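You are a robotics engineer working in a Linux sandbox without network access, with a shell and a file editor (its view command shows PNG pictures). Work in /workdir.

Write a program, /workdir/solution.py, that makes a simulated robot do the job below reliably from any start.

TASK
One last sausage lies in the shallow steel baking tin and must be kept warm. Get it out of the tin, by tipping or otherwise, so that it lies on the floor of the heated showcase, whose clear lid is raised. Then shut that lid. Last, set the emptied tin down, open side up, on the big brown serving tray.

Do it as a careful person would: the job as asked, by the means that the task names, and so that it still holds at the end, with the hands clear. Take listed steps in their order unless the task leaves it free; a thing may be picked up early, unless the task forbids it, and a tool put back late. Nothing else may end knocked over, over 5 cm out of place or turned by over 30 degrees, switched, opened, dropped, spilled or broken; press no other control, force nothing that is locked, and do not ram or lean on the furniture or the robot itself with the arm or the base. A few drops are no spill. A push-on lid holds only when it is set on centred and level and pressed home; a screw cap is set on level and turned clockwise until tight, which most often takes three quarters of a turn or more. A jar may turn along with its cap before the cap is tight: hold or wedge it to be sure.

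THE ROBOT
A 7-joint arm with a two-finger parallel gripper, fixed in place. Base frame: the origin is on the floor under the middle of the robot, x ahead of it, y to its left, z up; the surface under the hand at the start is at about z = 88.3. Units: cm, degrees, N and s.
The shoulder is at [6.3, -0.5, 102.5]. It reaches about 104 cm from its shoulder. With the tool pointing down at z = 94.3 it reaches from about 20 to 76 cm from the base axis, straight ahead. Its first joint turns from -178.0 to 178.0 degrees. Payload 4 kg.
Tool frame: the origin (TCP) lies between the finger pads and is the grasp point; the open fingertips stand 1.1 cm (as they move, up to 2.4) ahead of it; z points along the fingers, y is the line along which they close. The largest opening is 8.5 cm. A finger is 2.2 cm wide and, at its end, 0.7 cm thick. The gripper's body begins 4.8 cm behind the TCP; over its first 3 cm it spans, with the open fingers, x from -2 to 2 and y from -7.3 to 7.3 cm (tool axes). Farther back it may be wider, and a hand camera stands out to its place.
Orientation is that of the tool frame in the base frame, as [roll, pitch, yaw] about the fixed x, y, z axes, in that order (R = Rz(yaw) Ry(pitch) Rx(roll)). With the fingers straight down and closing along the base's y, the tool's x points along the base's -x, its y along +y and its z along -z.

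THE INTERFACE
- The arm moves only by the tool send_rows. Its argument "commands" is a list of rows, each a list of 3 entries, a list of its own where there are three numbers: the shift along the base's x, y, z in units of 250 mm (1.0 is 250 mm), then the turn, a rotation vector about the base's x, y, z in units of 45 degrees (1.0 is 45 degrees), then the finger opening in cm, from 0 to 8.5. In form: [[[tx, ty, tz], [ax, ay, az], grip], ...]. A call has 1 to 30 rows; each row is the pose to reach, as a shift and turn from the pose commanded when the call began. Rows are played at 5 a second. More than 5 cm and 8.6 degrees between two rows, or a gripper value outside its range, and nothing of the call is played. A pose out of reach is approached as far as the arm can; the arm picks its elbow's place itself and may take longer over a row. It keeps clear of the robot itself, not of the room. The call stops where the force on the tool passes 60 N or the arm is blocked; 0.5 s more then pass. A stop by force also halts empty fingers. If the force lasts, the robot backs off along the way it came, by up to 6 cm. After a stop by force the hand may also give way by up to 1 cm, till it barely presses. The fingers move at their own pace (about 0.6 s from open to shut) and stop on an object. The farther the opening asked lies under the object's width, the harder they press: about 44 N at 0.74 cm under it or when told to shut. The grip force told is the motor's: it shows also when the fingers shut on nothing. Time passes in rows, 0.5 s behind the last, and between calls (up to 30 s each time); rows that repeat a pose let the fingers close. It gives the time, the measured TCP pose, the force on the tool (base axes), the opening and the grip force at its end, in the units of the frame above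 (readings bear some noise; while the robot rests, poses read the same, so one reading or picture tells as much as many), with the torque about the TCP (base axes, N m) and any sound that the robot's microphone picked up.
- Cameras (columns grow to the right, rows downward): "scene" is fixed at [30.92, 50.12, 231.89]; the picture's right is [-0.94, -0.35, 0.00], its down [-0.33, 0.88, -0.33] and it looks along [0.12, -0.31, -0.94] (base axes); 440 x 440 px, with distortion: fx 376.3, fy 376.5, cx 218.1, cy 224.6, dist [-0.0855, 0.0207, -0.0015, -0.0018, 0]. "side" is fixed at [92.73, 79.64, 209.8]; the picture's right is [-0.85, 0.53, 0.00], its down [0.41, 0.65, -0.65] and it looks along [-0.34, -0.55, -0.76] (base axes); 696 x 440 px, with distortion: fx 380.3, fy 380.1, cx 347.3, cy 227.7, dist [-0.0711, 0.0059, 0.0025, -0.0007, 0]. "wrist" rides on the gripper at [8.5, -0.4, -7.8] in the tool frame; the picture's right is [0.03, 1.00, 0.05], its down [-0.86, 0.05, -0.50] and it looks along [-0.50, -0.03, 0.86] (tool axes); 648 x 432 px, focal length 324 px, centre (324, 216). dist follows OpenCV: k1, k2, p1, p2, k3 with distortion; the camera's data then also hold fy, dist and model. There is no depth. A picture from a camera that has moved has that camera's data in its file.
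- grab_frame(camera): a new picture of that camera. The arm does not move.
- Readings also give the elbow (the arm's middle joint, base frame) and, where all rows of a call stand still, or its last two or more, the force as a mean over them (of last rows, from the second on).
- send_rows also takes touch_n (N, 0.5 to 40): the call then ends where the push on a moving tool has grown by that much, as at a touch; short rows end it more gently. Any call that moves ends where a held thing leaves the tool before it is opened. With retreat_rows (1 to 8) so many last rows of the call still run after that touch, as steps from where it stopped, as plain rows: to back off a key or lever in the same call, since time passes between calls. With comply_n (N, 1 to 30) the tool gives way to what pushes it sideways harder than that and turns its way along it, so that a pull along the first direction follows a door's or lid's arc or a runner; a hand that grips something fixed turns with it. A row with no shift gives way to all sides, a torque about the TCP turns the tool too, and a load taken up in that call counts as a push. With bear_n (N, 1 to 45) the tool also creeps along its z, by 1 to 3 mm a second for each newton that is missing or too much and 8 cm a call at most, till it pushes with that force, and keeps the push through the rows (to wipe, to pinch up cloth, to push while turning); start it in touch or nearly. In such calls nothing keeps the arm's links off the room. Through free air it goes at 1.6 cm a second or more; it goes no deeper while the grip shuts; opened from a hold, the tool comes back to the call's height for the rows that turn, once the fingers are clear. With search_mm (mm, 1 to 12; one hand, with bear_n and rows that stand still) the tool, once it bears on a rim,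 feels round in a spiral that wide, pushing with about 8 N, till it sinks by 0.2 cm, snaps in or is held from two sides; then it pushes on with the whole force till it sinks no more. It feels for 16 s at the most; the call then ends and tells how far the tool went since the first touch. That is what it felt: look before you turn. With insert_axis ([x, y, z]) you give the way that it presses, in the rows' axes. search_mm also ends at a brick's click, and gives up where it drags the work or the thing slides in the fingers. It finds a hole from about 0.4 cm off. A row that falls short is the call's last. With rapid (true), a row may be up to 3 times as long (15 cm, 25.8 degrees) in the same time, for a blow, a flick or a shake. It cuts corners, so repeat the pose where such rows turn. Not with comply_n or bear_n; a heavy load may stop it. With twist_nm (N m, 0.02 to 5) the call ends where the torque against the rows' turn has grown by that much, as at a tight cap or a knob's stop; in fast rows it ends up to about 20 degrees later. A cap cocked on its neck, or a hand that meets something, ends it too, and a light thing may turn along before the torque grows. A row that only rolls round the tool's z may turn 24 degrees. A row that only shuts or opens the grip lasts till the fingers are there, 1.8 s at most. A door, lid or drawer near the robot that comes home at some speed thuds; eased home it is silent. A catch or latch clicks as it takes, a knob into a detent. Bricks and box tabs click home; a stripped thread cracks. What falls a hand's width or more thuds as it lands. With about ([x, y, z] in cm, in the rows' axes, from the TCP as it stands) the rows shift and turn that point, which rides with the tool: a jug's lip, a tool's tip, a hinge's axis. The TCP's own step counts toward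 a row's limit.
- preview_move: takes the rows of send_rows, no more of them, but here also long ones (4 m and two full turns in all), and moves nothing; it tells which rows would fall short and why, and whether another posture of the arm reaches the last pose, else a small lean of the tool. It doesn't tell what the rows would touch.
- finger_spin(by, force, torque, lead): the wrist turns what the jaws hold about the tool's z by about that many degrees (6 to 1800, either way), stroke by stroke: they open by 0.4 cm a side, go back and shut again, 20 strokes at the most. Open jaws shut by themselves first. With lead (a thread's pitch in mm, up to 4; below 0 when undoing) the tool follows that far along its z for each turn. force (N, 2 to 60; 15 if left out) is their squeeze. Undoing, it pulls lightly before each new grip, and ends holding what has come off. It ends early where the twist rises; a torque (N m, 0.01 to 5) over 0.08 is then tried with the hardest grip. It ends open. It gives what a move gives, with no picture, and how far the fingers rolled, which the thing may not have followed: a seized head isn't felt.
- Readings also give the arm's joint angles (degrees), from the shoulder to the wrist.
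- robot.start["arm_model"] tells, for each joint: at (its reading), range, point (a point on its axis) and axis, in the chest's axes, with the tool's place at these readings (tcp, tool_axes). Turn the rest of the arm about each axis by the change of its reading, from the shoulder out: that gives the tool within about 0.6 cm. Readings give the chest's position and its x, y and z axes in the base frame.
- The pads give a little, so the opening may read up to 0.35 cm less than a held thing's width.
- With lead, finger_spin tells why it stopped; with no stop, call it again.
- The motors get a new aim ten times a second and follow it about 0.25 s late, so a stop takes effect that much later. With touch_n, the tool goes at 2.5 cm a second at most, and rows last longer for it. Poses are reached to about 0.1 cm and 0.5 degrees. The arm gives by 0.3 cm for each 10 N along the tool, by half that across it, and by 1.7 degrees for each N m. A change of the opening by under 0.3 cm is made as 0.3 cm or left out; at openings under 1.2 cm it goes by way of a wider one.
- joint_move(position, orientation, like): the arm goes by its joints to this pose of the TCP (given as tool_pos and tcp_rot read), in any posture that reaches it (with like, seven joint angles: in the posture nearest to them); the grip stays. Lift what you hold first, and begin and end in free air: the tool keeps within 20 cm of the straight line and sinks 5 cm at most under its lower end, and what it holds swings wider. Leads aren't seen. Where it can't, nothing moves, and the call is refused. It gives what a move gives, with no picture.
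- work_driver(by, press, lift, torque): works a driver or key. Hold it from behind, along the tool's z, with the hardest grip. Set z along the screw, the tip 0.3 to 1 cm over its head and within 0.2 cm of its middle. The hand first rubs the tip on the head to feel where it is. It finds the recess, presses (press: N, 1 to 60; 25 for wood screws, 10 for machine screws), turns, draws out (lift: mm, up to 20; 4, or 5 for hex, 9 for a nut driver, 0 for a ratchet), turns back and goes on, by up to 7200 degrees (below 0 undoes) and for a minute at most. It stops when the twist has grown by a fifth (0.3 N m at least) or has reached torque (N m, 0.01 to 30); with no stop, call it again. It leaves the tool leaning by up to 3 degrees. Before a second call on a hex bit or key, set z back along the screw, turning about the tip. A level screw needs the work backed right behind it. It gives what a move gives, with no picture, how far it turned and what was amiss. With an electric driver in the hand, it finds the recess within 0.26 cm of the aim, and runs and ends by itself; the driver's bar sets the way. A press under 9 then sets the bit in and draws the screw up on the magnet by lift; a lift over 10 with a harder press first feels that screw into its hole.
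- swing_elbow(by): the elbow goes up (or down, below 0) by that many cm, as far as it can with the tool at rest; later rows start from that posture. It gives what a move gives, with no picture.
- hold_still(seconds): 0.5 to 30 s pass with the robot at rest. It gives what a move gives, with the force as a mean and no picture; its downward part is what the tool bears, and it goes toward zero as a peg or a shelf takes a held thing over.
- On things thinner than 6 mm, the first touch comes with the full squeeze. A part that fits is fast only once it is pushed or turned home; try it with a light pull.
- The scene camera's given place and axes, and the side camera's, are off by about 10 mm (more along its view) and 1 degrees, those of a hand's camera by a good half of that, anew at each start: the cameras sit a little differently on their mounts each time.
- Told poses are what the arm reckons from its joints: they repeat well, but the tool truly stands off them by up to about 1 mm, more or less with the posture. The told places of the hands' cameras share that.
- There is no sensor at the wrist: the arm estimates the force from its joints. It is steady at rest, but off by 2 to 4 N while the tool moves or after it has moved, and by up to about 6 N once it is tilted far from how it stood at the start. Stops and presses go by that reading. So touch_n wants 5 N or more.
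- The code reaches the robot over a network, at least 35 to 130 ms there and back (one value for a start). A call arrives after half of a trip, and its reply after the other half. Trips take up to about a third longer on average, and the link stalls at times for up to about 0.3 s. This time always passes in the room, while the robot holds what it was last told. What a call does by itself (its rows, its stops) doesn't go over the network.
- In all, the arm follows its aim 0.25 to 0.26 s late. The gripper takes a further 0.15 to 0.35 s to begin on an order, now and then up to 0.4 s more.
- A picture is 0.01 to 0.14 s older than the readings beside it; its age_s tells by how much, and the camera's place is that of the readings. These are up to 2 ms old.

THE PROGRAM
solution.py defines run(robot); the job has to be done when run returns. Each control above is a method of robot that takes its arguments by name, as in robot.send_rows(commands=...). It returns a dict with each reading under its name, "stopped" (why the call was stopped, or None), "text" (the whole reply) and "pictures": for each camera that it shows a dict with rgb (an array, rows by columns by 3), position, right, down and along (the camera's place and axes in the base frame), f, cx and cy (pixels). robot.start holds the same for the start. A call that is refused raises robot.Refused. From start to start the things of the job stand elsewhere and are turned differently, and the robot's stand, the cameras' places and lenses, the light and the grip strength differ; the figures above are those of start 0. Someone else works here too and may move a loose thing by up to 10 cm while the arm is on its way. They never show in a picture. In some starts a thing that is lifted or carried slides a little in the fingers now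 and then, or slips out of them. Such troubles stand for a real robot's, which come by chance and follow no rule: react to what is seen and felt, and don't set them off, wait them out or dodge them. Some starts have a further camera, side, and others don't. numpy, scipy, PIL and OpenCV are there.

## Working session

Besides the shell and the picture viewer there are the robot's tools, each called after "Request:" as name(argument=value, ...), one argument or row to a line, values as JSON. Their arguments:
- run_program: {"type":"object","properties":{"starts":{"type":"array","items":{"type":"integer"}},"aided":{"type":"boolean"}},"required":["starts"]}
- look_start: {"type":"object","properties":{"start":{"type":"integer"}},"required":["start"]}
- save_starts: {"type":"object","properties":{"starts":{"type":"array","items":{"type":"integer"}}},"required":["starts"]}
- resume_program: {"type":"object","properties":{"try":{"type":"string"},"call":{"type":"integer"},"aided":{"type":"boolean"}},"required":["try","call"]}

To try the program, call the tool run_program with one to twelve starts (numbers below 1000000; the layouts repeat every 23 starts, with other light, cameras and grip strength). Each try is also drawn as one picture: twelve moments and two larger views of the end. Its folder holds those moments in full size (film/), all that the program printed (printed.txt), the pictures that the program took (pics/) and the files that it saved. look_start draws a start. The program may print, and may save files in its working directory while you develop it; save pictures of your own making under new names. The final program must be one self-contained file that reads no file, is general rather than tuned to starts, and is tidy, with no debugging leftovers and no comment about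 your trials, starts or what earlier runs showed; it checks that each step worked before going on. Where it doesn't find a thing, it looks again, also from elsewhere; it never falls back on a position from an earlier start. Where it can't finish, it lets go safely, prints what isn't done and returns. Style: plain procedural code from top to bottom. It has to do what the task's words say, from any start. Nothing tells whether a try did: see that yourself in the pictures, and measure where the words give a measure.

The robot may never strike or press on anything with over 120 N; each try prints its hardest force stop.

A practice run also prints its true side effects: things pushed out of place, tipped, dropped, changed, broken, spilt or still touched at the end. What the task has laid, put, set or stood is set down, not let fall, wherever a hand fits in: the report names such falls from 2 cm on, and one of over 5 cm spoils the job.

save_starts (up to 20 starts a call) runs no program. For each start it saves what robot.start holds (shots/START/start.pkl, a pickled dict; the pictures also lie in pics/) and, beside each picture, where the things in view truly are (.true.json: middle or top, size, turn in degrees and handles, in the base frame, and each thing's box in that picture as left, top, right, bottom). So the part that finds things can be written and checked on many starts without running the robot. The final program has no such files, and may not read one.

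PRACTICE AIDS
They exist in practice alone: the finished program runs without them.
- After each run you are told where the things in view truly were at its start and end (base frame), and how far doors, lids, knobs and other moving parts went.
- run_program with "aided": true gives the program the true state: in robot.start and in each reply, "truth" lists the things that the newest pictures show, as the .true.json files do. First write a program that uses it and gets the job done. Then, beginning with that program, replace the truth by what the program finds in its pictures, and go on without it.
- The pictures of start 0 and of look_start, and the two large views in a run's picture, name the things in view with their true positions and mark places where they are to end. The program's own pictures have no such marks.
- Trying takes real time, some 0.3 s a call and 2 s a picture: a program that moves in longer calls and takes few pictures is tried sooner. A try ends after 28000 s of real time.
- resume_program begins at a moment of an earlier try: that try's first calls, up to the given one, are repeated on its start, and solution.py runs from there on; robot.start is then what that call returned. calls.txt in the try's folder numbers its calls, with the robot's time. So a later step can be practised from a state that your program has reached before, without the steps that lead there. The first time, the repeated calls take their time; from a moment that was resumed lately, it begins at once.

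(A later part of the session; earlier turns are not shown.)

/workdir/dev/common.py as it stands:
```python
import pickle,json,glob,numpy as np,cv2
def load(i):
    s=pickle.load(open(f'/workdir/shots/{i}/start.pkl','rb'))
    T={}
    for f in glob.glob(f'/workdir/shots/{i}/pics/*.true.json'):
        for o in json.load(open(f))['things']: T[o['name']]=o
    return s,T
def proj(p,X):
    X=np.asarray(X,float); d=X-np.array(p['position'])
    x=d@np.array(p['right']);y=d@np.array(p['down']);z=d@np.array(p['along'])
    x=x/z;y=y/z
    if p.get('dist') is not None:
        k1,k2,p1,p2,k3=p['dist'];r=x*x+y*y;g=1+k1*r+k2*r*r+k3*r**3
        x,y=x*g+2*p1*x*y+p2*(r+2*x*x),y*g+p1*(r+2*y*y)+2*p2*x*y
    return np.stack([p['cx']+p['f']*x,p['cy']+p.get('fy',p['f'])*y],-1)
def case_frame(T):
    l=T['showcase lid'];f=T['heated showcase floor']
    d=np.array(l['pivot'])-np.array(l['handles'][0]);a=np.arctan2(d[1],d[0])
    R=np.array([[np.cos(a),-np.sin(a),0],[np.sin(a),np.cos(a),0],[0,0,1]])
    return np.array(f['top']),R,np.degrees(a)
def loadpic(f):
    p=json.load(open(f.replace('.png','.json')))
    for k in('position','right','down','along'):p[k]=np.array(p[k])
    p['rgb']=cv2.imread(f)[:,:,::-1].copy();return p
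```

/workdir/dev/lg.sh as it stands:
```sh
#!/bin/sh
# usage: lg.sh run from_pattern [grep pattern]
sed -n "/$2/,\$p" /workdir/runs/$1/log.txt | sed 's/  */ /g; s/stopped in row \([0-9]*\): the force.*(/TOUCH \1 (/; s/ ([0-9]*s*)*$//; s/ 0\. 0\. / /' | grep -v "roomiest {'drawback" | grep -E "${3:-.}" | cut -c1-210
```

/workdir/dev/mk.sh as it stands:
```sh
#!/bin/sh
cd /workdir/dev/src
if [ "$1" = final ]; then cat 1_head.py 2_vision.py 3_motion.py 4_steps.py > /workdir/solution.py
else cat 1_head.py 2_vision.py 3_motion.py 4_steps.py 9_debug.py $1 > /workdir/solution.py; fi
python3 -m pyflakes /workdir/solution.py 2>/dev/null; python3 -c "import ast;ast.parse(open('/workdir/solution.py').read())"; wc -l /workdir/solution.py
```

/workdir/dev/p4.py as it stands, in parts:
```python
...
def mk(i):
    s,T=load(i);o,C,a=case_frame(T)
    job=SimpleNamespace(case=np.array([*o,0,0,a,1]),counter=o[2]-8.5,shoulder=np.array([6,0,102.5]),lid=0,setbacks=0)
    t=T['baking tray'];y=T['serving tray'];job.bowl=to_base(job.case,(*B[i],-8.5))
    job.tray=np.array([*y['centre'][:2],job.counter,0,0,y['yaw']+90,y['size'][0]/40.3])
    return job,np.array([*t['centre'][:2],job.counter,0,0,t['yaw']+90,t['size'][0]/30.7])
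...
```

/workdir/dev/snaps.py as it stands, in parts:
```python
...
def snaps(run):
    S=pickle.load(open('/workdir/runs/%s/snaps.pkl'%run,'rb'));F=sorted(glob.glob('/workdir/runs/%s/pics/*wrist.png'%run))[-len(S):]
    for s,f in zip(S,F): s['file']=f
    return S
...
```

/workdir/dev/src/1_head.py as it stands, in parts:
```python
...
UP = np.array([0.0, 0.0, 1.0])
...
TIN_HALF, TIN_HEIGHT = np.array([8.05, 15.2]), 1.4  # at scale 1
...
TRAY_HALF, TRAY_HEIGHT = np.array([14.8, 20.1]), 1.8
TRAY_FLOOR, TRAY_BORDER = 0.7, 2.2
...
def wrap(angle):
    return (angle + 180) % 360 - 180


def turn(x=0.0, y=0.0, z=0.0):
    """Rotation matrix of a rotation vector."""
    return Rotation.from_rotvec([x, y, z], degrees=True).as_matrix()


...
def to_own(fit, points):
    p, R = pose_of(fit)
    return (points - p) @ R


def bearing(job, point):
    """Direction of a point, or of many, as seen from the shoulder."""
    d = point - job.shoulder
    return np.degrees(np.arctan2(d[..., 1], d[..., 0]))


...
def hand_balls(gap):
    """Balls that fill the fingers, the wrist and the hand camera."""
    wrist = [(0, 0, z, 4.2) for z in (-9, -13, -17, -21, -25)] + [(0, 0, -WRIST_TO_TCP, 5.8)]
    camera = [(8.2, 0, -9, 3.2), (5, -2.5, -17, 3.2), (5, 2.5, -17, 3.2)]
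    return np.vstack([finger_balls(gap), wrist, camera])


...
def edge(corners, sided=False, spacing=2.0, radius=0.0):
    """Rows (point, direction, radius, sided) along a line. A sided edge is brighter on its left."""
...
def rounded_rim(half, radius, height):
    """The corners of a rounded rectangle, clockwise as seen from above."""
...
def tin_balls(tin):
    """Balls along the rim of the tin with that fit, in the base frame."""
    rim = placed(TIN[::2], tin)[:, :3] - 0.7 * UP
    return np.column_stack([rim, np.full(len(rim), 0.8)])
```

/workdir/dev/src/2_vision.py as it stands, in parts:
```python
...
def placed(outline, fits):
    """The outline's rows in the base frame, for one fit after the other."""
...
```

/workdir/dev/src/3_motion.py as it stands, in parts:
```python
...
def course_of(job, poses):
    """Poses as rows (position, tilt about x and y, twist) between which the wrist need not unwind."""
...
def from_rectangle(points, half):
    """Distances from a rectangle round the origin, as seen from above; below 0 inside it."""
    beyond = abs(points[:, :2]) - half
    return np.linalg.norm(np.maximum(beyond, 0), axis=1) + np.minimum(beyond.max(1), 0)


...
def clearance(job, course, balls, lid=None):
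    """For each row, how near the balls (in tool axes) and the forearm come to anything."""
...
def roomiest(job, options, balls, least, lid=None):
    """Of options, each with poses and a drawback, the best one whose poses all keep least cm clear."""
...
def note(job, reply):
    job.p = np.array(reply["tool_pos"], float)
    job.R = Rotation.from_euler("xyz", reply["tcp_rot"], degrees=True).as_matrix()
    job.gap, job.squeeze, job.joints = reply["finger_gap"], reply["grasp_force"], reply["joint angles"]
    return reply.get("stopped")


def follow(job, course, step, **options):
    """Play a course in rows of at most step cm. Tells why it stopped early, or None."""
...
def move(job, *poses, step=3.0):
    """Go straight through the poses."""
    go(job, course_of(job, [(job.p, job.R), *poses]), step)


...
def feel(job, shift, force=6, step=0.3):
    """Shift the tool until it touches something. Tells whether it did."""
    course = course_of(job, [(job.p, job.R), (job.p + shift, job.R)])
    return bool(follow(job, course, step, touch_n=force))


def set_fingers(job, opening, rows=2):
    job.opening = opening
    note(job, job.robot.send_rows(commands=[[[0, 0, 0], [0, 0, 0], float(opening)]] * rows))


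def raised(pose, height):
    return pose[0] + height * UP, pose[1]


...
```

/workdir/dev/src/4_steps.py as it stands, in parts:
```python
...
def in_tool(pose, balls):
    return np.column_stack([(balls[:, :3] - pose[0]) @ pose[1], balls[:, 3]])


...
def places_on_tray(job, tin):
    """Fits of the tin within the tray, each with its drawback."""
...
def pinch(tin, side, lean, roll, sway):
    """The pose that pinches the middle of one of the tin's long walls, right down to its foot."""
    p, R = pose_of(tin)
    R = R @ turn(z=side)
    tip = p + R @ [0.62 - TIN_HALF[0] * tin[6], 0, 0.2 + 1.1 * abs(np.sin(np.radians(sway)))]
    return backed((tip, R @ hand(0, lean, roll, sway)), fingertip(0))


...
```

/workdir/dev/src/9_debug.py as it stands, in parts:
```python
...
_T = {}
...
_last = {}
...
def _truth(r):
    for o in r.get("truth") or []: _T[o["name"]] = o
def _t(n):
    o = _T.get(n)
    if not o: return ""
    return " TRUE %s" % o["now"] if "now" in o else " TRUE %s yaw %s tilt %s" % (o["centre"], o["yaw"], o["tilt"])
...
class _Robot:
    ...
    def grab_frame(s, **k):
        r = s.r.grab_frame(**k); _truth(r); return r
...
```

View /workdir/dev/out/m.png

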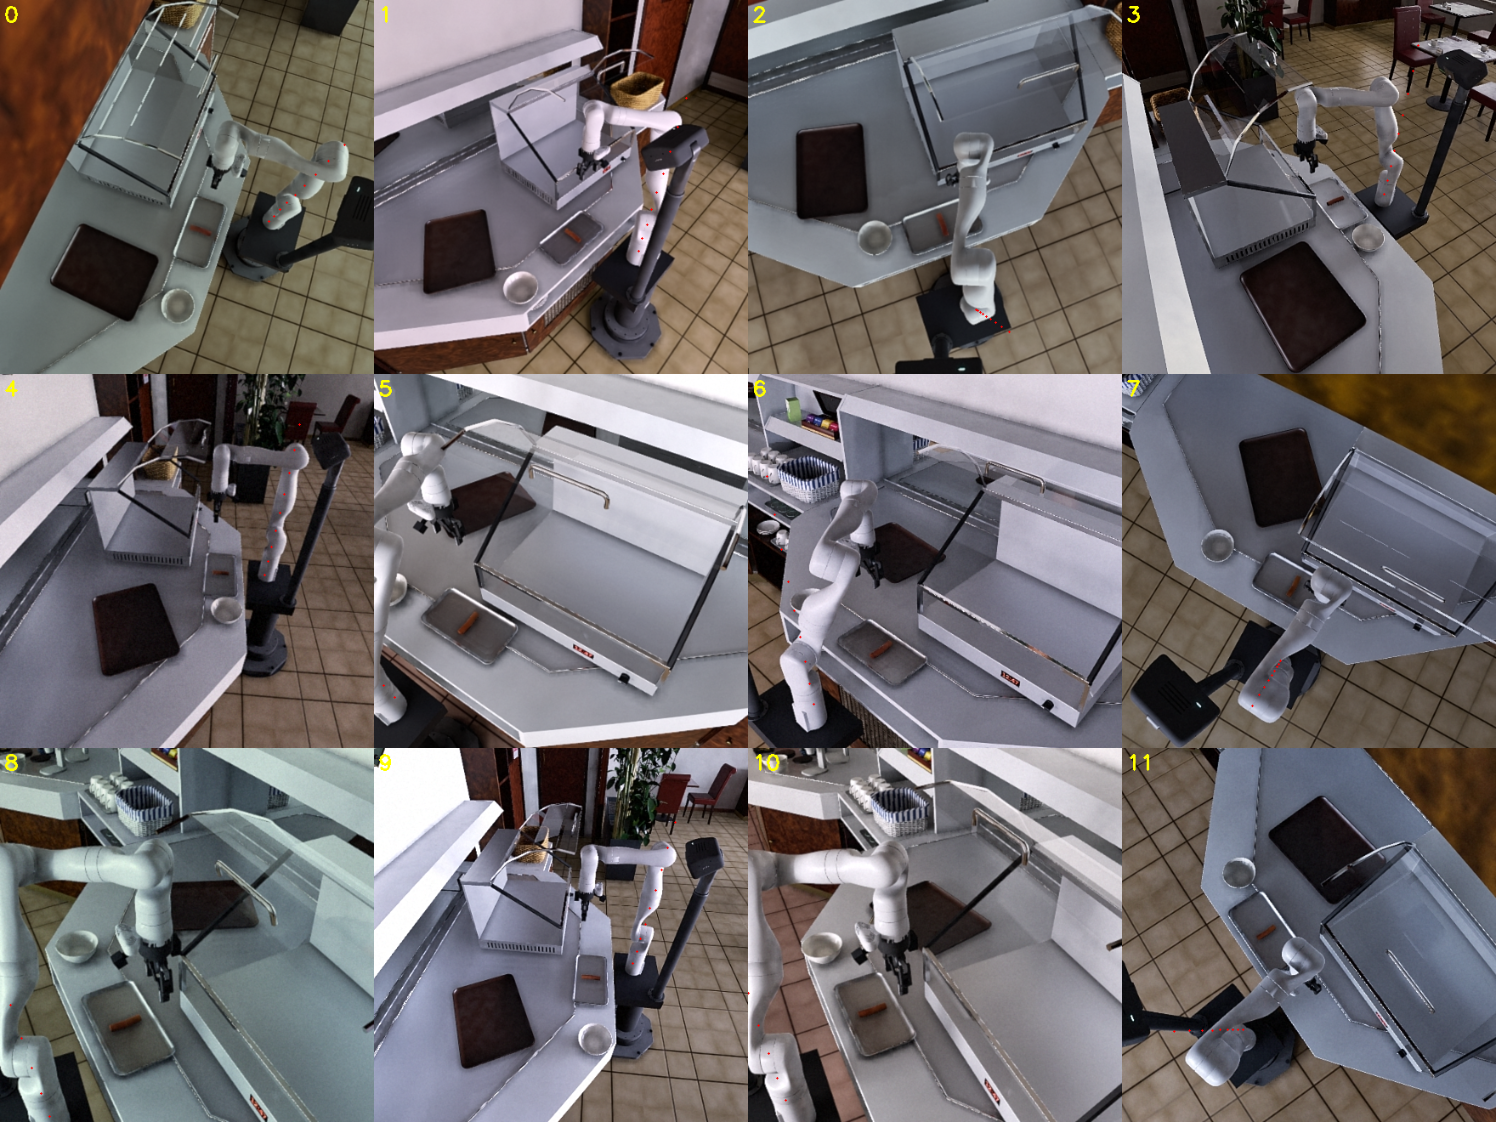

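```bash
cd /workdir/dev && python3 - <<'E'
from common import *
from scipy.optimize import least_squares
P={i:load(i)[0]['pictures']['scene'] for i in (1,3,4,9)}
for name,o in (('foot',{1:(320,345),3:(352,265),4:(336,269),9:(331,300)}),('top',{1:(355,200),3:(399,100),4:(389,113),9:(387,158)}),('head',{1:(356,175),3:(402,80),4:(392,90),9:(388,132)})):
    r=least_squares(lambda X:np.concatenate([proj(P[i],X)-o[i] for i in o]),[0,0,100]);print(name,r.x.round(1),r.fun.round())
E
./lg.sh 011_start53 "shut_lid ====" "search baking|still_there|tin_plan|TOUCH|search bowl|snapshot" | head -28 | cut -c1-150; echo; ./lg.sh 011_start61 "shut_lid ====" "search baking|RAISED|snapshot|short" | head -20 | cut -c1-170;  ./lg.sh 011_start61 "shut_lid ====" "follow.*short"
```

```text
foot [-6.7 15.9 71.3] [ -7.   7.  -5. -13.   1.   8.  -0.  -7.]
top [ -3.7  18.1 148.4] [ 2.  1.  3.  4. -5.  3.  1. -7.]
head [ -2.   17.9 155.4] [ 3. -2.  3.  4. -7.  3.  3. -4.]
t146 snapshot 15
t152 snapshot 16
t152 search bowl [52.48 5.74 88.14 0. 1.03] 0.20
t152 search baking tray [37.44 9.54 88.14 -1.44 1.05] 0.45 TRUE [37.5, 9.9, 88.9] yaw -92.0 tilt 1
t156 snapshot 17
t156 search baking tray [37.29 9.66 88.14 -2.28 1.04] 0.41 TRUE [37.5, 9.9, 88.9] yaw -92.0 tilt 1
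t156 tin_plan grip (0, 12, -90, -10) bowl 2.5 d 7.2 room -41.2 [ 35.52 18.84 88.14 316.33 1.04]
t160 snapshot 18
t160 search baking tray [37.51 9.81 88.27 -0.78 1.04] 0.18 TRUE [37.5, 9.9, 88.9] yaw -92.0 tilt 1
t160 search baking tray [37.56 9.43 88.14 -0.2 1.04] 0.17 TRUE [37.5, 9.9, 88.9] yaw -92.0 tilt 1
t160 still_there True
t165 follow {'touch_n': 6} -> [ 29.1 10.5 89.5 -10.7 -10.9 86.4] | p [29.17 10.52 91.92] gap 2.61 0.0N F [1.3, -0.8, 1.7] q [ 36 3 -7 133 22 45 27] | 
t168 follow {'touch_n': 6} -> [ 29.1 10.5 89.5 -10.6 -10.9 86.4] | p [29.11 10.49 91.09] gap 1.21 0.1N F [0.2, 0.5, 0.8] q [ 36 4 -7 134 23 43 26] | T
t181 snapshot 19
t187 snapshot 20
t187 search bowl [52.92 5.52 88.14 0. 1.08] 0.18
t187 search baking tray [35.54 18.3 88.14 -1.19 1.03] 0.43 TRUE [35.7, 18.4, 88.9] yaw -91.0 tilt 1
t192 snapshot 21
t192 search baking tray [35.49 18.12 88.14 -0.52 1.04] 0.30 TRUE [35.7, 18.4, 88.9] yaw -91.0 tilt 1
t192 tin_plan grip (0, 12, -90, 10) bowl 1.7 d 3.3 room 1.6 [ 76.74 36.21 88.84 -38.49 1.04]
t197 snapshot 22
t197 search baking tray [35.5 18.62 88.3 -1.07 1.04] 0.17 TRUE [35.7, 18.4, 88.9] yaw -91.0 tilt 1
t197 search baking tray [35.77 17.1 88.14 -0.33 1.04] 0.17 TRUE [35.7, 18.4, 88.9] yaw -91.0 tilt 1
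t197 still_there True
t202 follow {'touch_n': 6} -> [ 27.3 17.7 89.5 9.9 -11.7 90.3] | p [27.39 17.81 90.81] gap 2.57 0.0N F [0.4, 0.4, 2.0] q [ 45 -1 5 141 0 25 51] | TOUC
t205 follow {'touch_n': 6} -> [ 27.3 17.8 89.5 9.9 -11.8 90.3] | p [27.32 17.79 90.71] gap 1.29 0.1N F [1.8, -0.7, 2.3] q [ 45 -1 5 141 0 25 51] | TOU
t211 follow -> [ 69.7 41.3 99.4 -6.7 -25. 53.6] | p [25.12 22.51 99.69] gap 0.00 20.5N F [3.8, -0.5, 0.2] q [ 33 -2 -39 124 26 56 -22] | TOUCH 6
t211 put_tin_on_tray RAISED Setback('TOUCH 6 (the readings are from after the stop); the commanded pose is now the measur

t147 snapshot 15
t153 snapshot 16
t153 search baking tray [42.03 6.71 88.69 1.42 0.98] 0.38 TRUE [42.0, 7.0, 89.1] yaw -88.0 tilt 1
t157 snapshot 17
t157 search baking tray [42.02 6.71 88.69 2.06 0.97] 0.37 TRUE [42.0, 7.0, 89.1] yaw -88.0 tilt 1
t165 snapshot 18
t165 search baking tray [42.52 6.21 88.99 2.31 0.97] 0.06 TRUE [36.3, 0.7, 89.0] yaw -89.0 tilt 0
t165 search baking tray [36.39 0.8 88.69 1.75 0.97] 0.28 TRUE [36.3, 0.7, 89.0] yaw -89.0 tilt 0
t170 snapshot 19
t170 search baking tray [37.21 15.27 88.69 1.78 0.96] 0.16 TRUE [36.3, 0.7, 89.0] yaw -89.0 tilt 0
t174 snapshot 20
t174 search baking tray [50.73 -6.11 88.69 1.42 0.96] 0.32 TRUE [36.3, 0.7, 89.0] yaw -89.0 tilt 0
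t178 snapshot 21
t178 search baking tray [52.06 1.64 88.69 1.6 0.99] 0.30 TRUE [36.3, 0.7, 89.0] yaw -89.0 tilt 0
t186 snapshot 22
t186 search baking tray [50.74 -2. 88.69 1.93 0.93] 0.32 TRUE [36.3, 0.7, 89.0] yaw -89.0 tilt 0
t190 snapshot 23
t190 search baking tray [53.05 -4.14 88.69 1.24 0.95] 0.27 TRUE [36.3, 0.7, 89.0] yaw -89.0 tilt 0
t193 snapshot 24
t193 search baking tray [50.83 -8.83 88.69 1.46 0.93] 0.30 TRUE [36.3, 0.7, 89.0] yaw -89.0 tilt 0
t310 follow -> [ 69.8 37.2 123.5 22.7 -38.9 30.3] | p [ 65.7 34.49 123.06] gap 8.49 0.1N F [1.2, 0.4, 0.3] q [ 176 -44 89 57 -110 -78 150] | the arm fell short
t320 follow -> [ 68.4 36.5 129.3 22.7 -38.9 30.3] | p [ 61.52 32.13 127.56] gap 8.49 0.2N F [-0.9, 0.2, 1.3] q [ 175 -37 92 51 -120 -84 155] | the arm fell short
t331 follow -> [ 69.8 37.2 123.5 22.7 -38.9 30.3] | p [ 65.11 34.07 123.08] gap 8.49 0.1N F [0.4, 0.3, 1.3] q [ 175 -41 96 56 -118 -75 153] | the arm fell short
```

```bash
cd /workdir/dev && python3 snaps.py 011_start61:16,17,18,19,20,21 011_start53:17,18,21,22 011_start65:17,18; ./lg.sh 011_start61 "^t193" "follow|RAISED" | sed 's/| p.*q/q/' | cut -c1-100 | awk 'NR>1' | grep -n -B3 -m1 -E "q \[ ?-?1[0-9][0-9] "
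```

```text
23-t296 put_tin_on_tray RAISED Setback('the tin does not lie still')
24-t301 follow {'touch_n': 12} -> [ 50.8 21.1 103.4 -52.8 -53.3 -44.3] q [ 65 40 7 98 -114 -85 42] |
25-t305 follow -> [ 24.8 9.3 118.2 -0. 0. 26.5] q [ 54 -15 18 94 -176 -101 171] |
26:t310 follow -> [ 69.8 37.2 123.5 22.7 -38.9 30.3] q [ 176 -44 89 57 -110 -78 150] | the arm fell sho
```

View /workdir/dev/out/m.png

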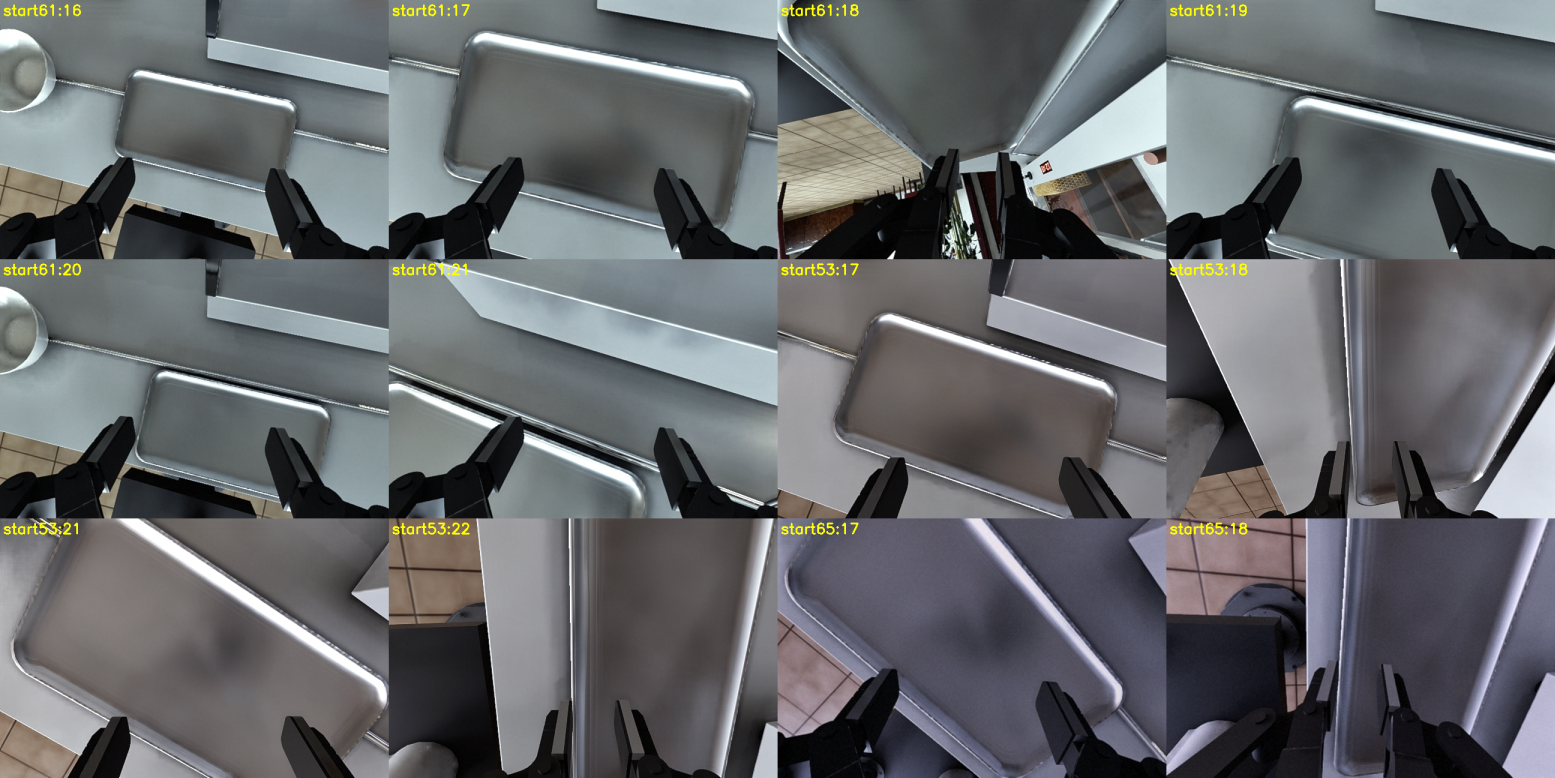

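```bash
cd /workdir/dev && cat > src/x1.py <<'E'

def mkjob(robot):
    job = SimpleNamespace(robot=robot, opening=0, mount=np.zeros(6), counter=88.3, setbacks=0, held=None,
        shoulder=np.array([6., 0, 102.5]), case=None, lid=0, tray=None, bowl=None)
    note(job, robot.start); return job
def tell(job, s):
    r = job.robot.grab_frame(camera="wrist"); _truth(r)
    print(s, "gap %.2f %.0fN" % (job.gap, job.squeeze), _last["wrist_force"], _t("baking tray"), _T["baking tray"]["foot_top_z"][0])
def run(robot):
    job = mkjob(robot); tell(job, "start")
    t = _T["baking tray"]; c = np.array(t["centre"]); inward = turn(z=t["yaw"] + 90)[:, 0]
    inward *= np.sign(inward @ (c - job.p)); pivot = c + 7.6 * inward - 0.7 * UP; axis = np.cross(UP, inward)
    p0, R0 = job.p, job.R
    def at(a, h): return pivot + turn(*a * axis) @ (p0 - pivot) + h * UP - inward * 7 * (1 - np.cos(np.radians(a))), turn(*a * axis) @ R0
    try:
        move(job, *[at(a, 0) for a in range(0, 56, 5)], step=1.5); tell(job, "55 down")
        move(job, at(55, 5), step=1.2); tell(job, "55 up")
        for a in (55, 45, 35, 25, 15, 5):
            move(job, at(a, 5), step=1.2)
            move(job, at(a, 10), at(a, 5), at(a, 10), at(a, 5), step=2.5)
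            note(job, robot.hold_still(seconds=6)); tell(job, str(a))
            if job.gap < 0.1: break
    except Setback as e: print(e); tell(job, "end")
E
./mk.sh x1.py; grep -nE " 20[5-9]\.| 21[01]\." ../runs/011_start53/calls.txt; grep -nE " 23[4-8]\." ../runs/011_start62/calls.txt;  grep -nE " 20[4-9]\." ../runs/011_start49/calls.txt; grep -nE " 24[6-9]\." ../runs/011_start53/calls.txt
```

```text
1247 /workdir/solution.py
95:95 206.8 s send_rows
96:96 208.9 s send_rows
97:97 210.7 s send_rows
107:107 234.6 s send_rows
108:108 236.3 s send_rows
109:109 238.2 s send_rows
90:90 204.7 s send_rows
91:91 206.9 s send_rows
92:92 208.3 s send_rows
116:116 247.6 s send_rows
117:117 249.9 s send_rows
```

Request:
resume_program(
  try="011_start53",
  call=116,
  aided=true,
)

```text
start 53: the program ran to its end; ended at 277 s after 16 calls; force stops 1, the hardest at 60 N; side effects: baking tray was dropped, not set down; baking tray was let fall 6 cm into its place; picture: runs/012_start53/film.png
truly, at the start (base frame, cm): sausage middle [37.5, 9.7, 89.6], turned -92.0 degrees; heated showcase floor top [68.3, -20.0, 96.7], turned -92.0 degrees; showcase lid middle [64.1, -19.8, 144.0], turned to 58.0 degrees (shut 0.0, open 72.0); baking tray middle [37.5, 9.9, 88.9], turned -92.0 degrees; serving tray middle [77.7, 37.0, 89.2], turned 41.0 degrees; showcase heat dial middle [45.6, -41.3, 93.2], turned to 0.0 degrees (shut 0.0, open 180.0)
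truly, at the end (base frame, cm): sausage middle [63.0, -10.0, 97.7], turned -89.0 degrees; heated showcase floor top [68.3, -20.0, 96.7], turned -92.0 degrees; showcase lid middle [62.1, -19.8, 125.8], turned to -0.0 degrees (shut 0.0, open 72.0); baking tray middle [33.9, 22.1, 88.8], turned -90.0 degrees; serving tray middle [77.7, 37.0, 89.2], turned 41.0 degrees; cereal bowl middle [38.0, 47.0, 90.8], turned -78.0 degrees
truly, parts that move: showcase lid turns from 0 (shut) to 72 (open) degrees: 58 at the start, -0 to 58 on the way, -0 at the end; showcase heat dial turns from 0 (shut) to 180 (open) degrees: 0 at the start, 0 to 0 on the way, 0 at the end
start gap 0.39 23N [-0.6, 0.7, 2.1]  TRUE [30.8, 23.0, 88.7] yaw -92.0 tilt 0 88.0
55 down gap 0.39 23N [-0.3, 1.1, 0.2]  TRUE [29.8, 23.2, 94.8] yaw -93.0 tilt 53 87.5
55 up gap 0.39 22N [1.1, 1.3, -4.0]  TRUE [30.5, 22.9, 99.4] yaw -91.0 tilt 59 91.5
55 gap 0.39 22N [-0.5, 0.0, -1.2]  TRUE [30.6, 22.9, 99.3] yaw -91.0 tilt 59 91.6
45 gap 0.43 23N [-1.0, -0.1, -2.9]  TRUE [30.9, 22.8, 98.3] yaw -90.0 tilt 52 91.0
stopped in row 8: the held thing left the tool; the commanded pose is now the measured one
end gap 0.00 20N [2.2, -0.3, 3.0]  TRUE [33.9, 22.1, 88.8] yaw -90.0 tilt 1 88.0
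```

Request:
resume_program(
  try="011_start62",
  call=108,
  aided=true,
)

```text
start 62: the program ran to its end; ended at 293 s after 28 calls; force stops 0; side effects: baking tray was dropped, not set down; baking tray was let fall 5 cm into its place; picture: runs/013_start62/film.png
truly, at the start (base frame, cm): sausage middle [17.3, -31.7, 90.3], turned -129.0 degrees; heated showcase floor top [25.4, -80.9, 97.5], turned -129.0 degrees; showcase lid middle [22.5, -78.5, 145.6], turned to 60.6 degrees (shut 0.0, open 72.0); baking tray middle [17.4, -31.5, 89.7], turned -129.0 degrees; serving tray middle [71.1, -43.4, 90.0], turned -57.0 degrees; cereal bowl middle [37.2, -11.1, 91.6], turned -84.0 degrees; bread plate middle [37.6, -5.8, 75.5], turned 53.0 degrees
truly, at the end (base frame, cm): sausage middle [30.3, -65.4, 98.5], turned -128.0 degrees; heated showcase floor top [25.4, -80.9, 97.5], turned -129.0 degrees; showcase lid middle [20.6, -77.0, 126.7], turned to -0.0 degrees (shut 0.0, open 72.0); baking tray middle [20.0, -32.0, 89.7], turned -118.0 degrees; serving tray middle [71.1, -43.4, 90.0], turned -57.0 degrees; cereal bowl middle [37.2, -11.1, 91.6], turned -84.0 degrees; bread plate middle [37.6, -5.8, 75.5], turned 53.0 degrees
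truly, parts that move: showcase lid turns from 0 (shut) to 72 (open) degrees: 60.6 at the start, -0 to 60.6 on the way, -0 at the end; showcase heat dial turns from 0 (shut) to 180 (open) degrees: 0 at the start, 0 to 0 on the way, 0 at the end
start gap 0.40 20N [0.6, 1.5, -3.9]  TRUE [17.6, -30.7, 89.7] yaw -119.0 tilt 1 88.8
55 down gap 0.40 20N [-0.5, 0.2, -1.2]  TRUE [16.7, -30.1, 95.8] yaw -120.0 tilt 54 88.3
55 up gap 0.40 20N [-1.2, -0.7, -5.3]  TRUE [17.0, -30.5, 100.5] yaw -119.0 tilt 59 92.6
55 gap 0.40 20N [-0.2, -1.2, -4.7]  TRUE [16.9, -30.6, 100.4] yaw -118.0 tilt 58 92.5
45 gap 0.40 20N [-0.4, 0.1, -5.1]  TRUE [17.1, -30.6, 99.5] yaw -118.0 tilt 49 92.4
35 gap 0.43 20N [0.2, 0.7, -5.5]  TRUE [17.5, -30.8, 98.3] yaw -118.0 tilt 42 91.9
25 gap 0.61 22N [-1.1, 0.8, -5.9]  TRUE [18.1, -31.1, 96.2] yaw -118.0 tilt 39 90.0
15 gap 0.61 23N [-1.0, 0.5, -6.3]  TRUE [18.3, -31.3, 94.0] yaw -118.0 tilt 34 88.5
stopped in row 4: the held thing left the tool; the commanded pose is now the measured one
end gap 0.00 18N [0.8, 1.1, -3.3]  TRUE [20.0, -32.0, 89.7] yaw -118.0 tilt 1 88.8
```

```bash
cd /workdir/dev && python3 - <<'E'
from snaps import *
for r in ('011_start49','011_start51'):
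    last=None
    for k,s in enumerate(snaps(r)):
        T=s['truth'];c=tuple((T[n]['centre'],T[n]['yaw'],T[n]['tilt']) for n in ('serving tray','baking tray','cereal bowl') if n in T)
        if c!=last: print(r,k+1,s['tool'][0],c)
        last=c
E
./lg.sh 011_start49 "^t395" | head -12 | cut -c1-150;  ./lg.sh 011_start66 "survey ====" "sausage_in|TOUCH" | head -4
```

```text
011_start49 1 [ 14.01  23.66 126.76] (([76.0, 33.3, 89.3], -86.0, 0), ([37.5, -1.7, 89.0], -91.0, 1), ([38.9, 25.5, 90.9], -41.0, 0))
011_start49 24 [ 64.54  27.86 123.33] (([76.0, 33.3, 89.3], -86.0, 0), ([36.2, -1.7, 88.9], -92.0, 0), ([38.9, 25.5, 90.9], -41.0, 0))
011_start49 28 [ 64.66  27.84 123.3 ] (([76.0, 33.3, 89.3], -86.0, 0), ([35.6, -1.8, 88.9], -92.0, 0), ([38.9, 25.5, 90.9], -41.0, 0))
011_start49 32 [ 64.56  27.87 123.25] (([76.0, 33.3, 89.3], -86.0, 0), ([35.8, -1.5, 88.9], -91.0, 0), ([38.9, 25.5, 90.9], -41.0, 0))
011_start49 38 [ 54.77  33.3  118.76] (([76.0, 33.3, 89.3], -86.0, 0), ([37.7, 6.7, 89.0], -146.0, 1), ([38.2, 26.3, 90.9], -33.0, 0))
011_start49 42 [ 61.24  26.17 136.8 ] (([84.4, 37.5, 89.3], -80.0, 0), ([52.9, 22.2, 91.8], -134.0, 20), ([38.2, 26.2, 90.9], -33.0, 0))
011_start51 1 [ 17.39  22.22 126.85] (([85.6, 28.5, 89.0], -25.0, 0), ([38.1, -7.0, 88.7], -88.0, 1), ([30.9, 22.8, 90.6], -51.0, 0))
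011_start51 18 [30.31 -7.21 95.7 ] (([85.6, 28.5, 89.0], -25.0, 0), ([31.4, -10.8, 88.5], -88.0, 0), ([30.9, 22.8, 90.6], -51.0, 0))
011_start51 22 [ 73.68  24.11 123.08] (([85.6, 28.5, 89.0], -25.0, 0), ([31.5, -15.0, 88.5], -88.0, 0), ([30.9, 22.8, 90.6], -51.0, 0))
011_start51 26 [ 72.26  23.61 128.71] (([85.6, 28.5, 89.0], -25.0, 0), ([31.3, -14.9, 88.5], -89.0, 0), ([30.9, 22.8, 90.6], -51.0, 0))
011_start51 30 [ 73.03  29.69 122.96] (([85.6, 28.5, 89.0], -25.0, 0), ([38.8, 11.8, 88.7], -23.0, 0), ([34.0, 28.1, 90.6], -30.0, 0))
011_start51 34 [ 76.62  19.36 122.97] (([85.6, 28.5, 89.0], -25.0, 0), ([47.5, 9.8, 88.7], 22.0, 0), ([34.1, 28.6, 90.6], -30.0, 0))
011_start51 39 [ 73.68  24.19 123.05] (([85.6, 28.5, 89.0], -25.0, 0), ([47.5, 9.9, 88.7], 22.0, 0), ([34.1, 28.6, 90.6], -30.0, 0))
011_start51 43 [ 76.7   19.4  123.07] (([85.6, 28.5, 89.0], -25.0, 0), ([47.4, 10.6, 88.7], 24.0, 0), ([34.1, 28.6, 90.6], -30.0, 0))
t395 follow -> [ 67.6 31.2 99.6 5.6 -23.3 103.5] | p [50.36 32.2 98.8 ] gap 0.00 21.0N F [2.7, -0.1, -1.8] q [72 38 41 76 0 68 11] | stopped in row 12
t395 put_tin_on_tray RAISED Setback('stopped in row 12: the held thing left the tool; the commanded pose is now the measured one')
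t396 set_fingers 1.40 p [50.36 32.21 98.81] gap 1.40 0.0N F [2.2, -0.2, -1.4] q [72 38 41 76 0 68 11]
t398 follow {'touch_n': 12} -> [ 49.3 33.1 102. -15.8 -18.6 49.9] | p [ 49.27 33.14 101.99] gap 1.40 0.0N F [1.3, -1.1, -1.2] q [73 36 41 72 1 74 11] 
t401 follow -> [ 25.2 8.5 118. -0. -0. 23.7] | p [ 25.27 8.38 117.98] gap 1.40 0.1N F [2.9, -1.0, 0.0] q [ 82 -21 35 94 12 102 -23] |
t407 follow -> [ 61.2 26.2 136.8 19.3 -40.7 25.4] | p [ 61.28 26.21 136.86] gap 1.40 0.1N F [2.3, 0.9, 1.0] q [25 18 -1 41 0 77 0] |
t409 snapshot 42
t409 search serving tray [84.66 37.8 88.48 9.54 1.07] 0.60 TRUE [84.4, 37.5, 89.3] yaw -80.0 tilt 0
t412 follow -> [ 58.8 25.8 109.7 -5.7 -13.9 -22.4] | p [ 58.77 25.86 109.75] gap 8.47 0.1N F [1.6, -0.1, 0.6] q [ 37 32 9 56 7 83 -52] |
t413 snapshot 43
t413 search bowl [38.36 25.96 88.48 0. 1. ] 0.21
t413 search baking tray [ 51.89 23.39 88.48 -44.24 1.03] 0.30 TRUE [52.9, 22.2, 91.8] yaw -134.0 tilt 20
t68 sausage_in [ 30.57 -22.31 89.78] w1.85 h131 o0.36 False TRUE [30.7, -22.4, 89.5] yaw -139.0 tilt 1
t70 sausage_in [ 30.51 -22.29 89.78] w1.83 h131 o0.51 False TRUE [30.7, -22.4, 89.5] yaw -139.0 tilt 1
t74 follow {'touch_n': 6} -> [ 30. -21.8 89.6 -11.4 -9.6 -49.3] | p [ 30.12 -21.86 90.99] gap 4.08 0.0N F [-0.9, 0.1, 0.6] q [-31 5 10 133 3 27 -11] | TOUCH 15
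t87 put_sausage_in RAISED Setback("the showcase's floor is out of reach")
```

```bash
cd /workdir/dev && cat > p6.py <<'E'
import sys;sys.argv=[sys.argv[0]]+sys.argv[1:]
from p4 import *
TILT,HH=58,4.5
def tiltings(tin,slides):
    share=np.array([0,1/3,2/3,1,1]);lift=np.array([1.5,1.5,1.5,1.5,HH])
    slides=np.array(slides,float);d=np.zeros((len(slides),7));d[:,:2]=slides[:,:2]@turn(z=tin[5])[:2,:2].T;d[:,4]=TILT;d[:,5]=slides[:,2]
    f=tin+d[:,None]*share[:,None];f[...,2]+=(TIN_HALF[0]*tin[6]-.5)*np.sin(np.radians(f[...,4]))+lift
    return f
def carried(grip,fits):
    R=Rotation.from_euler('xyz',fits[:,3:6],degrees=True).as_matrix()
    return list(zip(fits[:,:3]+R@grip[0],R@grip[1]))
BOT=edge(rounded_rim(TIN_HALF-.5,2.2,0))
def room(job,f):
    q=to_own(job.tray,placed(BOT,f)[:,:3]);q=q[q[:,2]<TRAY_HEIGHT+1.5+1]
    return -from_rectangle(q,(TRAY_HALF-TRAY_BORDER)*job.tray[6]).max()
SW=(-60,-50,-40,-30,-15,0,15,30,40,50,60)
for i in range(int(sys.argv[1]),23,2):
    job,tin=mk(i);t0=time.time()
    S=list(product((4,0,-4,-8,-12),(0,-2,2),(0,-15,15,-30,30,-45,45)))
    downs=[(f,s,d+abs(s[0]-3)/8+abs(s[1])/8+abs(s[2])/25) for t,d in places_on_tray(job,tin) for s,f in zip(S,tiltings(t,S)) if room(job,f)>.9]
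    S=list(product((4,0,-4,-8),(0,-4,4),(0,-15,15,-30,30)))
    res=[];o=np.array([0,0,0,0,0,0,tin[6]])
    for roll,sway in product((90,-90),SW):
        grip=pinch(o,0,20,roll,sway);tb=in_tool(grip,tin_balls(o));balls=hand_balls(2.4)
        b=roomiest(job,[SimpleNamespace(s=s,poses=carried(grip,f),drawback=d) for f,s,d in downs],balls,.5)
        if not b: continue
        for side in (0,180):
            t=tin+[0,0,0,0,0,side,0]
            a=roomiest(job,[SimpleNamespace(s=s,lean=lean,poses=[raised(pinch(t,0,lean,roll,sway),h) for h in (1.5,6)]+carried(grip,f[1:]),drawback=abs(s[0])/8+abs(s[1])/8+abs(s[2])/25+(20-lean)/15) for s,f in zip(S,tiltings(t,S)) if clearance(job,course_of(job,carried(grip,f[1:])),tb).min()>.3 for lean in (20,10)],balls,.5)
            if a: res.append((round(a.drawback+b.drawback+(sway/45)**2,1),side,roll,sway,a.lean,a.s,b.s))
    res.sort();print(i,len(res),str(res[:3]).replace(' ','').replace('np.float64',''),'%.0fs'%(time.time()-t0),flush=True)
E
(OMP_NUM_THREADS=1 python3 p6.py 0 > out/a.txt 2>&1 &  OMP_NUM_THREADS=1 python3 p6.py 1 > out/b.txt 2>&1; wait); cat out/a.txt out/b.txt | sort -n
```

```text
0 0 [] 3s
1 0 [] 2s
2 5 [((3.7),0,90,-40,10,(0,0,0),(0,0,15)),((4.0),0,90,-30,10,(0,0,15),(0,2,30)),((4.2),0,90,-50,10,(0,0,0),(0,2,0))] 3s
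3 0 [] 2s
4 0 [] 2s
5 4 [((4.2),0,90,-50,10,(-4,0,0),(0,0,15)),((4.8),0,90,-40,10,(-4,0,0),(0,2,30)),((5.3),0,90,-60,10,(0,4,0),(0,2,0))] 2s
6 6 [((5.1),180,90,40,20,(0,0,0),(-8,-2,0)),((5.3),180,-90,30,10,(0,0,0),(-4,-2,-30)),((5.5),180,-90,40,10,(-4,0,15),(0,-2,-30))] 3s
7 2 [((5.8),0,-90,60,10,(0,0,-15),(0,2,-15)),((6.2),0,-90,50,10,(0,0,-15),(0,0,-30))] 2s
8 0 [] 3s
9 0 [] 2s
10 0 [] 2s
11 0 [] 2s
12 0 [] 2s
13 1 [((6.0),180,-90,30,20,(-4,4,30),(-8,0,-15))] 2s
14 1 [((6.3),0,90,-60,10,(0,0,0),(-4,0,30))] 2s
15 5 [((3.9),0,-90,50,10,(0,0,-15),(4,0,0)),((4.8),0,-90,60,10,(0,0,-15),(4,0,0)),((4.8),0,90,-40,10,(0,0,15),(0,2,15))] 2s
16 2 [((2.6),180,-90,40,10,(0,0,0),(4,0,0)),((2.7),180,-90,30,10,(0,0,0),(4,0,0))] 3s
17 17 [((1.1),180,-90,15,20,(0,0,0),(4,0,0)),((1.4),180,-90,30,20,(0,0,15),(4,0,0)),((1.8),0,-90,30,10,(0,0,-15),(4,0,0))] 3s
18 0 [] 2s
19 0 [] 2s
20 0 [] 2s
21 1 [((8.2),0,-90,50,10,(-4,0,0),(-4,2,-30))] 2s
22 4 [((4.8),0,-90,40,10,(-8,0,0),(-4,0,-30)),((5.5),0,-90,30,10,(-4,0,-15),(-4,0,-45)),((5.9),0,90,40,20,(-8,0,0),(-12,-2,0))] 3s
```

```bash
cd /workdir/dev && python3 - <<'E'
s=open('p6.py').read()
s=s.replace("        if not b: continue\n","        tab['place',roll]+='%d'%min(9,max(0,b.drawback+2)) if b else '.'\n")
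s=s.replace("res=[];","res=[];import collections;tab=collections.defaultdict(str);")
s=s.replace("            if a: res","            tab[side,roll]+='%d'%min(9,a.drawback) if a else '.'\n            if a and b: res")
s=s[:s.index("    res.sort()")]+"    print('%2d'%i,'tray %3.0f %4.0f'%(np.linalg.norm(job.tray[:2]-job.shoulder[:2]),wrap(2*(job.tray[5]-bearing(job,job.tray[:3])))/2),'tin %3.0f %4.0f'%(np.linalg.norm(tin[:2]-job.shoulder[:2]),wrap(tin[5]-bearing(job,tin[:3]))),' | '.join(' '.join(tab[k,r] for r in (90,-90)) for k in ('place',0,180)),flush=True)\n"
open('p6.py','w').write(s)
E
(OMP_NUM_THREADS=1 python3 p6.py 0 > out/a.txt 2>&1 &  OMP_NUM_THREADS=1 python3 p6.py 1 > out/b.txt 2>&1; wait); cat out/a.txt out/b.txt | sort -n
```

```text
 0 tray  82   49 tin  37  -33 1233.....4. .5.......41 | .....22.... ..34212.... | ......001.. ......24...
 1 tray  84   14 tin  32  -42 35......... ........... | ........... ..3311..... | .....1000.. ......3....
 2 tray  81   50 tin  34   -1 1223.....3. .5.......21 | .22222211.. ..112221233 | ......001.. ......223..
 3 tray  78  -21 tin  32    2 ........... ........... | 321123211.. ..11232223. | .......22.. ...........
 4 tray  82  -12 tin  31  -29 ........... ........... | .....3..... ...222..... | ......111.. .......4...
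 5 tray  85   45 tin  33   14 2235....... ........... | 322333211.. ..233323... | ........... ...........
 6 tray  80  -34 tin  27   11 ........54. .......4322 | 21....211.. ......223.. | ......100.. .......13..
 7 tray  81  -76 tin  33  -19 ........... .......3322 | ....32..... ..2232...43 | ........... ...........
 8 tray  88   30 tin  28  -22 33......... ........... | ....3...... ..112...... | ......100.. .......35..
 9 tray  85   -8 tin  34  -40 ........... ........... | ......2.... ..33212.... | .....0001.. .....12....
10 tray  82  -27 tin  32  -29 ........... ........55. | .....2..... ..2222..... | ......100.. .......4...
11 tray  85  -27 tin  42  -42 ........... ........... | ......23... ....2102... | .....001... .....22....
12 tray  82  -27 tin  36   -4 ........... ........... | .22223211.. ..112321223 | .......22.. ...........
13 tray  78  -57 tin  34  -37 ........... .......3333 | ......2.... ..34212.... | ....10001.. ....1124...
14 tray  89   20 tin  39   16 3.......... ........... | 211122321.. ..1122334.. | .......11.. .........54
15 tray  87   66 tin  37   -9 1226....... .........11 | .33223221.. ..112322223 | ........... ...........
16 tray  78   67 tin  33   31 1112.....3. .5.....2111 | ....31232.. ....32..... | ......101.. .......12..
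17 tray  71   71 tin  32   -1 11112..333. .44...21111 | .22223211.. ..112321223 | .....0000.. .....0012..
18 tray  91   20 tin  40   -9 3.......... ........... | .33233211.. ..113321113 | .....0000.. .....2112..
19 tray  96  -39 tin  36  -42 ........... ..........5 | ......2.... ...4212.... | ......101.. ...........
20 tray  88   17 tin  33   -7 3.......... ........... | .32222211.. ..112221123 | ......100.. ...2...23..
21 tray  82  -11 tin  33  -15 ........... .........6. | ...322332.. ..112233223 | ......000.. ...2..324..
22 tray  78  -27 tin  37   -7 ........57. .......433. | .43333221.. ..223332233 | ........... ...........
```

```bash
cd /workdir/dev && python3 - <<'E'
s=open('src/x1.py').read()
s=s[:s.index('def run')]+'''
def true_tin(job):
    _truth(job.robot.grab_frame(camera="wrist")); t = _T["baking tray"]
    return np.array([*t["centre"][:2], t["centre"][2] - 0.72, 0, 0, wrap(2 * (t["yaw"] + 90)) / 2, t["size"][0] / 30.7])
def run(robot):
    job = mkjob(robot); job.opening = 2.6; home = None
    for lean, sway, narrow, press in [(20,0,1.25,0),(20,0,.65,0),(20,0,.65,.4),(14,0,.8,.4),(27,0,.75,.4),(20,-20,.65,.4),(20,-40,.65,.4),(20,-40,1.25,0),(20,0,.6,.9),(5,0,1.0,.4)]:
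      try:
        tin = true_tin(job); pose = pinch(tin, 0, lean, -90, sway); home = tin if home is None else home
        job.opening = 2.6; move(job, raised(pose, 4)); move(job, raised(pose, 2.2))
        feel(job, -3.5 * UP, step=.4); set_fingers(job, narrow, 4); feel(job, -1.5 * UP, step=.2); z = job.p[2] - pose[0][2]
        if press: move(job, raised((job.p, pose[1]), -press))
        f = _last["wrist_force"][2]; set_fingers(job, 0, 4)
        out = "%s z %.2f %.2f F %.0f gap %.2f %.0fN:" % ((lean, sway, narrow, press), z, job.p[2] - pose[0][2], f, job.gap, job.squeeze)
        up = pinch(tin, 0, 22, -90, sway)
        follow(job, course_of(job, [(job.p, job.R), raised(up, 4.5)]), 1.0); out += " %.2f" % job.gap
        for k in range(3):
            if job.gap > .1: note(job, robot.hold_still(seconds=3)); out += " %.2f" % job.gap
        tell(job, out)
        if job.gap > .1: feel(job, -5 * UP)
        set_fingers(job, 2.6); move(job, raised((job.p, job.R), 3))
      except Setback as e: print(e)
'''
open('src/x2.py','w').write(s)
E
./mk.sh x2.py; ./lg.sh 011_start49 "^t188" | head -8 | cut -c1-120; sed -n 82,87p ../runs/011_start49/calls.txt; ./lg.sh 011_start62 "^t174" | head -6 | cut -c1-120; ./lg.sh 011_start62 "^t162" "search baking" | head -4
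```

```text
1254 /workdir/solution.py
t188 snapshot 22
t188 search baking tray [37.66 -1.81 88.48 -2.18 1.05] 0.38 TRUE [37.5, -1.7, 89.0] yaw -91.0 tilt 1
t188 tin_plan grip (0, 12, -90, 20) bowl -8.3 d 12.7 room 3.6 [76.22 33.39 89.18 3.85 1.05]
t195 follow -> [ 29.3 -2.3 96.3 19.7 -12.3 89.9] | p [29.21 -2.28 96.21] gap 2.59 0.1N F [1.8, 0.4, -0.1] q [ 28 -12 57 
t195 snapshot 23
t195 search baking tray [37.32 -2.27 88.56 -0.68 1.05] 0.21 TRUE [37.5, -1.7, 89.0] yaw -91.0 tilt 1
t195 search baking tray [37.25 -2.58 88.48 -1.35 1.05] 0.22 TRUE [37.5, -1.7, 89.0] yaw -91.0 tilt 1
t195 still_there True
82 187.5 s send_rows
83 187.5 s grab_frame
84 195.2 s send_rows
85 195.3 s grab_frame
86 196.9 s send_rows
87 199.8 s send_rows
t174 snapshot 19
t174 search baking tray [ 17.31 -31.43 88.93 -38.59 1.04] 0.26 TRUE [17.4, -31.5, 89.7] yaw -129.0 tilt 1
t174 tin_plan grip (180, 12, -90, 40) bowl 0.8 d 5.4 room 3.0 [ 71.25 -43.5 89.63 42.68 1.04]
t180 follow -> [ 24.6 -35.3 96.6 -25.2 32.9 -124.2] | p [ 24.7 -35.27 96.65] gap 2.63 0.1N F [-0.2, 1.1, -3.4] q [ -10 2
t180 snapshot 20
t180 search baking tray [ 17.57 -31.68 89.11 -38.16 1.04] 0.27 TRUE [17.4, -31.5, 89.7] yaw -129.0 tilt 1
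t162 search baking tray [ 17.42 -31.36 88.93 -39.09 1.05] 0.27 TRUE [17.4, -31.5, 89.7] yaw -129.0 tilt 1
t168 search baking tray [ 17.71 -31.57 89.12 -38.8 1.05] 0.26 TRUE [17.4, -31.5, 89.7] yaw -129.0 tilt 1
t168 search baking tray [ 11.65 -37.09 88.93 -38.25 1.05] 0.29 TRUE [17.4, -31.5, 89.7] yaw -129.0 tilt 1
t174 search baking tray [ 17.31 -31.43 88.93 -38.59 1.04] 0.26 TRUE [17.4, -31.5, 89.7] yaw -129.0 tilt 1
```

```bash
cd /workdir/dev && sed -i 's/lean, -90, sway/lean, 90, sway/; s/22, -90, sway/22, 90, sway/; s/(20,-20,/(20,20,/; s/(20,-40,/(20,40,/g' src/x2.py && ./mk.sh x2.py
```

```text
1254 /workdir/solution.py
```

Request:
resume_program(
  try="011_start62",
  call=76,
  aided=true,
)

```text
start 62: the program crashed; ended at 181 s after 5 calls; force stops 0; side effects: the hand isn't clear of baking tray; picture: runs/014_start62/film.png
truly, at the start (base frame, cm): sausage middle [17.3, -31.7, 90.3], turned -129.0 degrees; heated showcase floor top [25.4, -80.9, 97.5], turned -129.0 degrees; showcase lid middle [22.5, -78.5, 145.6], turned to 60.6 degrees (shut 0.0, open 72.0); baking tray middle [17.4, -31.5, 89.7], turned -129.0 degrees; serving tray middle [71.1, -43.4, 90.0], turned -57.0 degrees; cereal bowl middle [37.2, -11.1, 91.6], turned -84.0 degrees; bread plate middle [37.6, -5.8, 75.5], turned 53.0 degrees
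truly, at the end (base frame, cm): sausage middle [30.3, -65.4, 98.5], turned -128.0 degrees; heated showcase floor top [25.4, -80.9, 97.5], turned -129.0 degrees; showcase lid middle [20.6, -77.0, 126.7], turned to -0.0 degrees (shut 0.0, open 72.0); baking tray middle [17.4, -31.5, 89.7], turned -129.0 degrees; serving tray middle [71.1, -43.4, 90.0], turned -57.0 degrees; cereal bowl middle [37.2, -11.1, 91.6], turned -84.0 degrees; bread plate middle [37.6, -5.8, 75.5], turned 53.0 degrees
truly, parts that move: showcase lid turns from 0 (shut) to 72 (open) degrees: 60.6 at the start, -0 to 60.6 on the way, -0 at the end; showcase heat dial turns from 0 (shut) to 180 (open) degrees: 0 at the start, 0 to 0 on the way, 0 at the end
Traceback (most recent call last):
  File "solution.py", line 1243, in run
    feel(job, -3.5 * UP, step=.4); set_fingers(job, narrow, 4); feel(job, -1.5 * UP, step=.2); z = job.p[2] - pose[0][2]
                                   ~~~~~~~~~~~^^^^^^^^^^^^^^^^
  File "solution.py", line 1178, in outer
    s = after(r, *a, **k)
TypeError: <lambda>() takes 3 positional arguments but 4 were given
```

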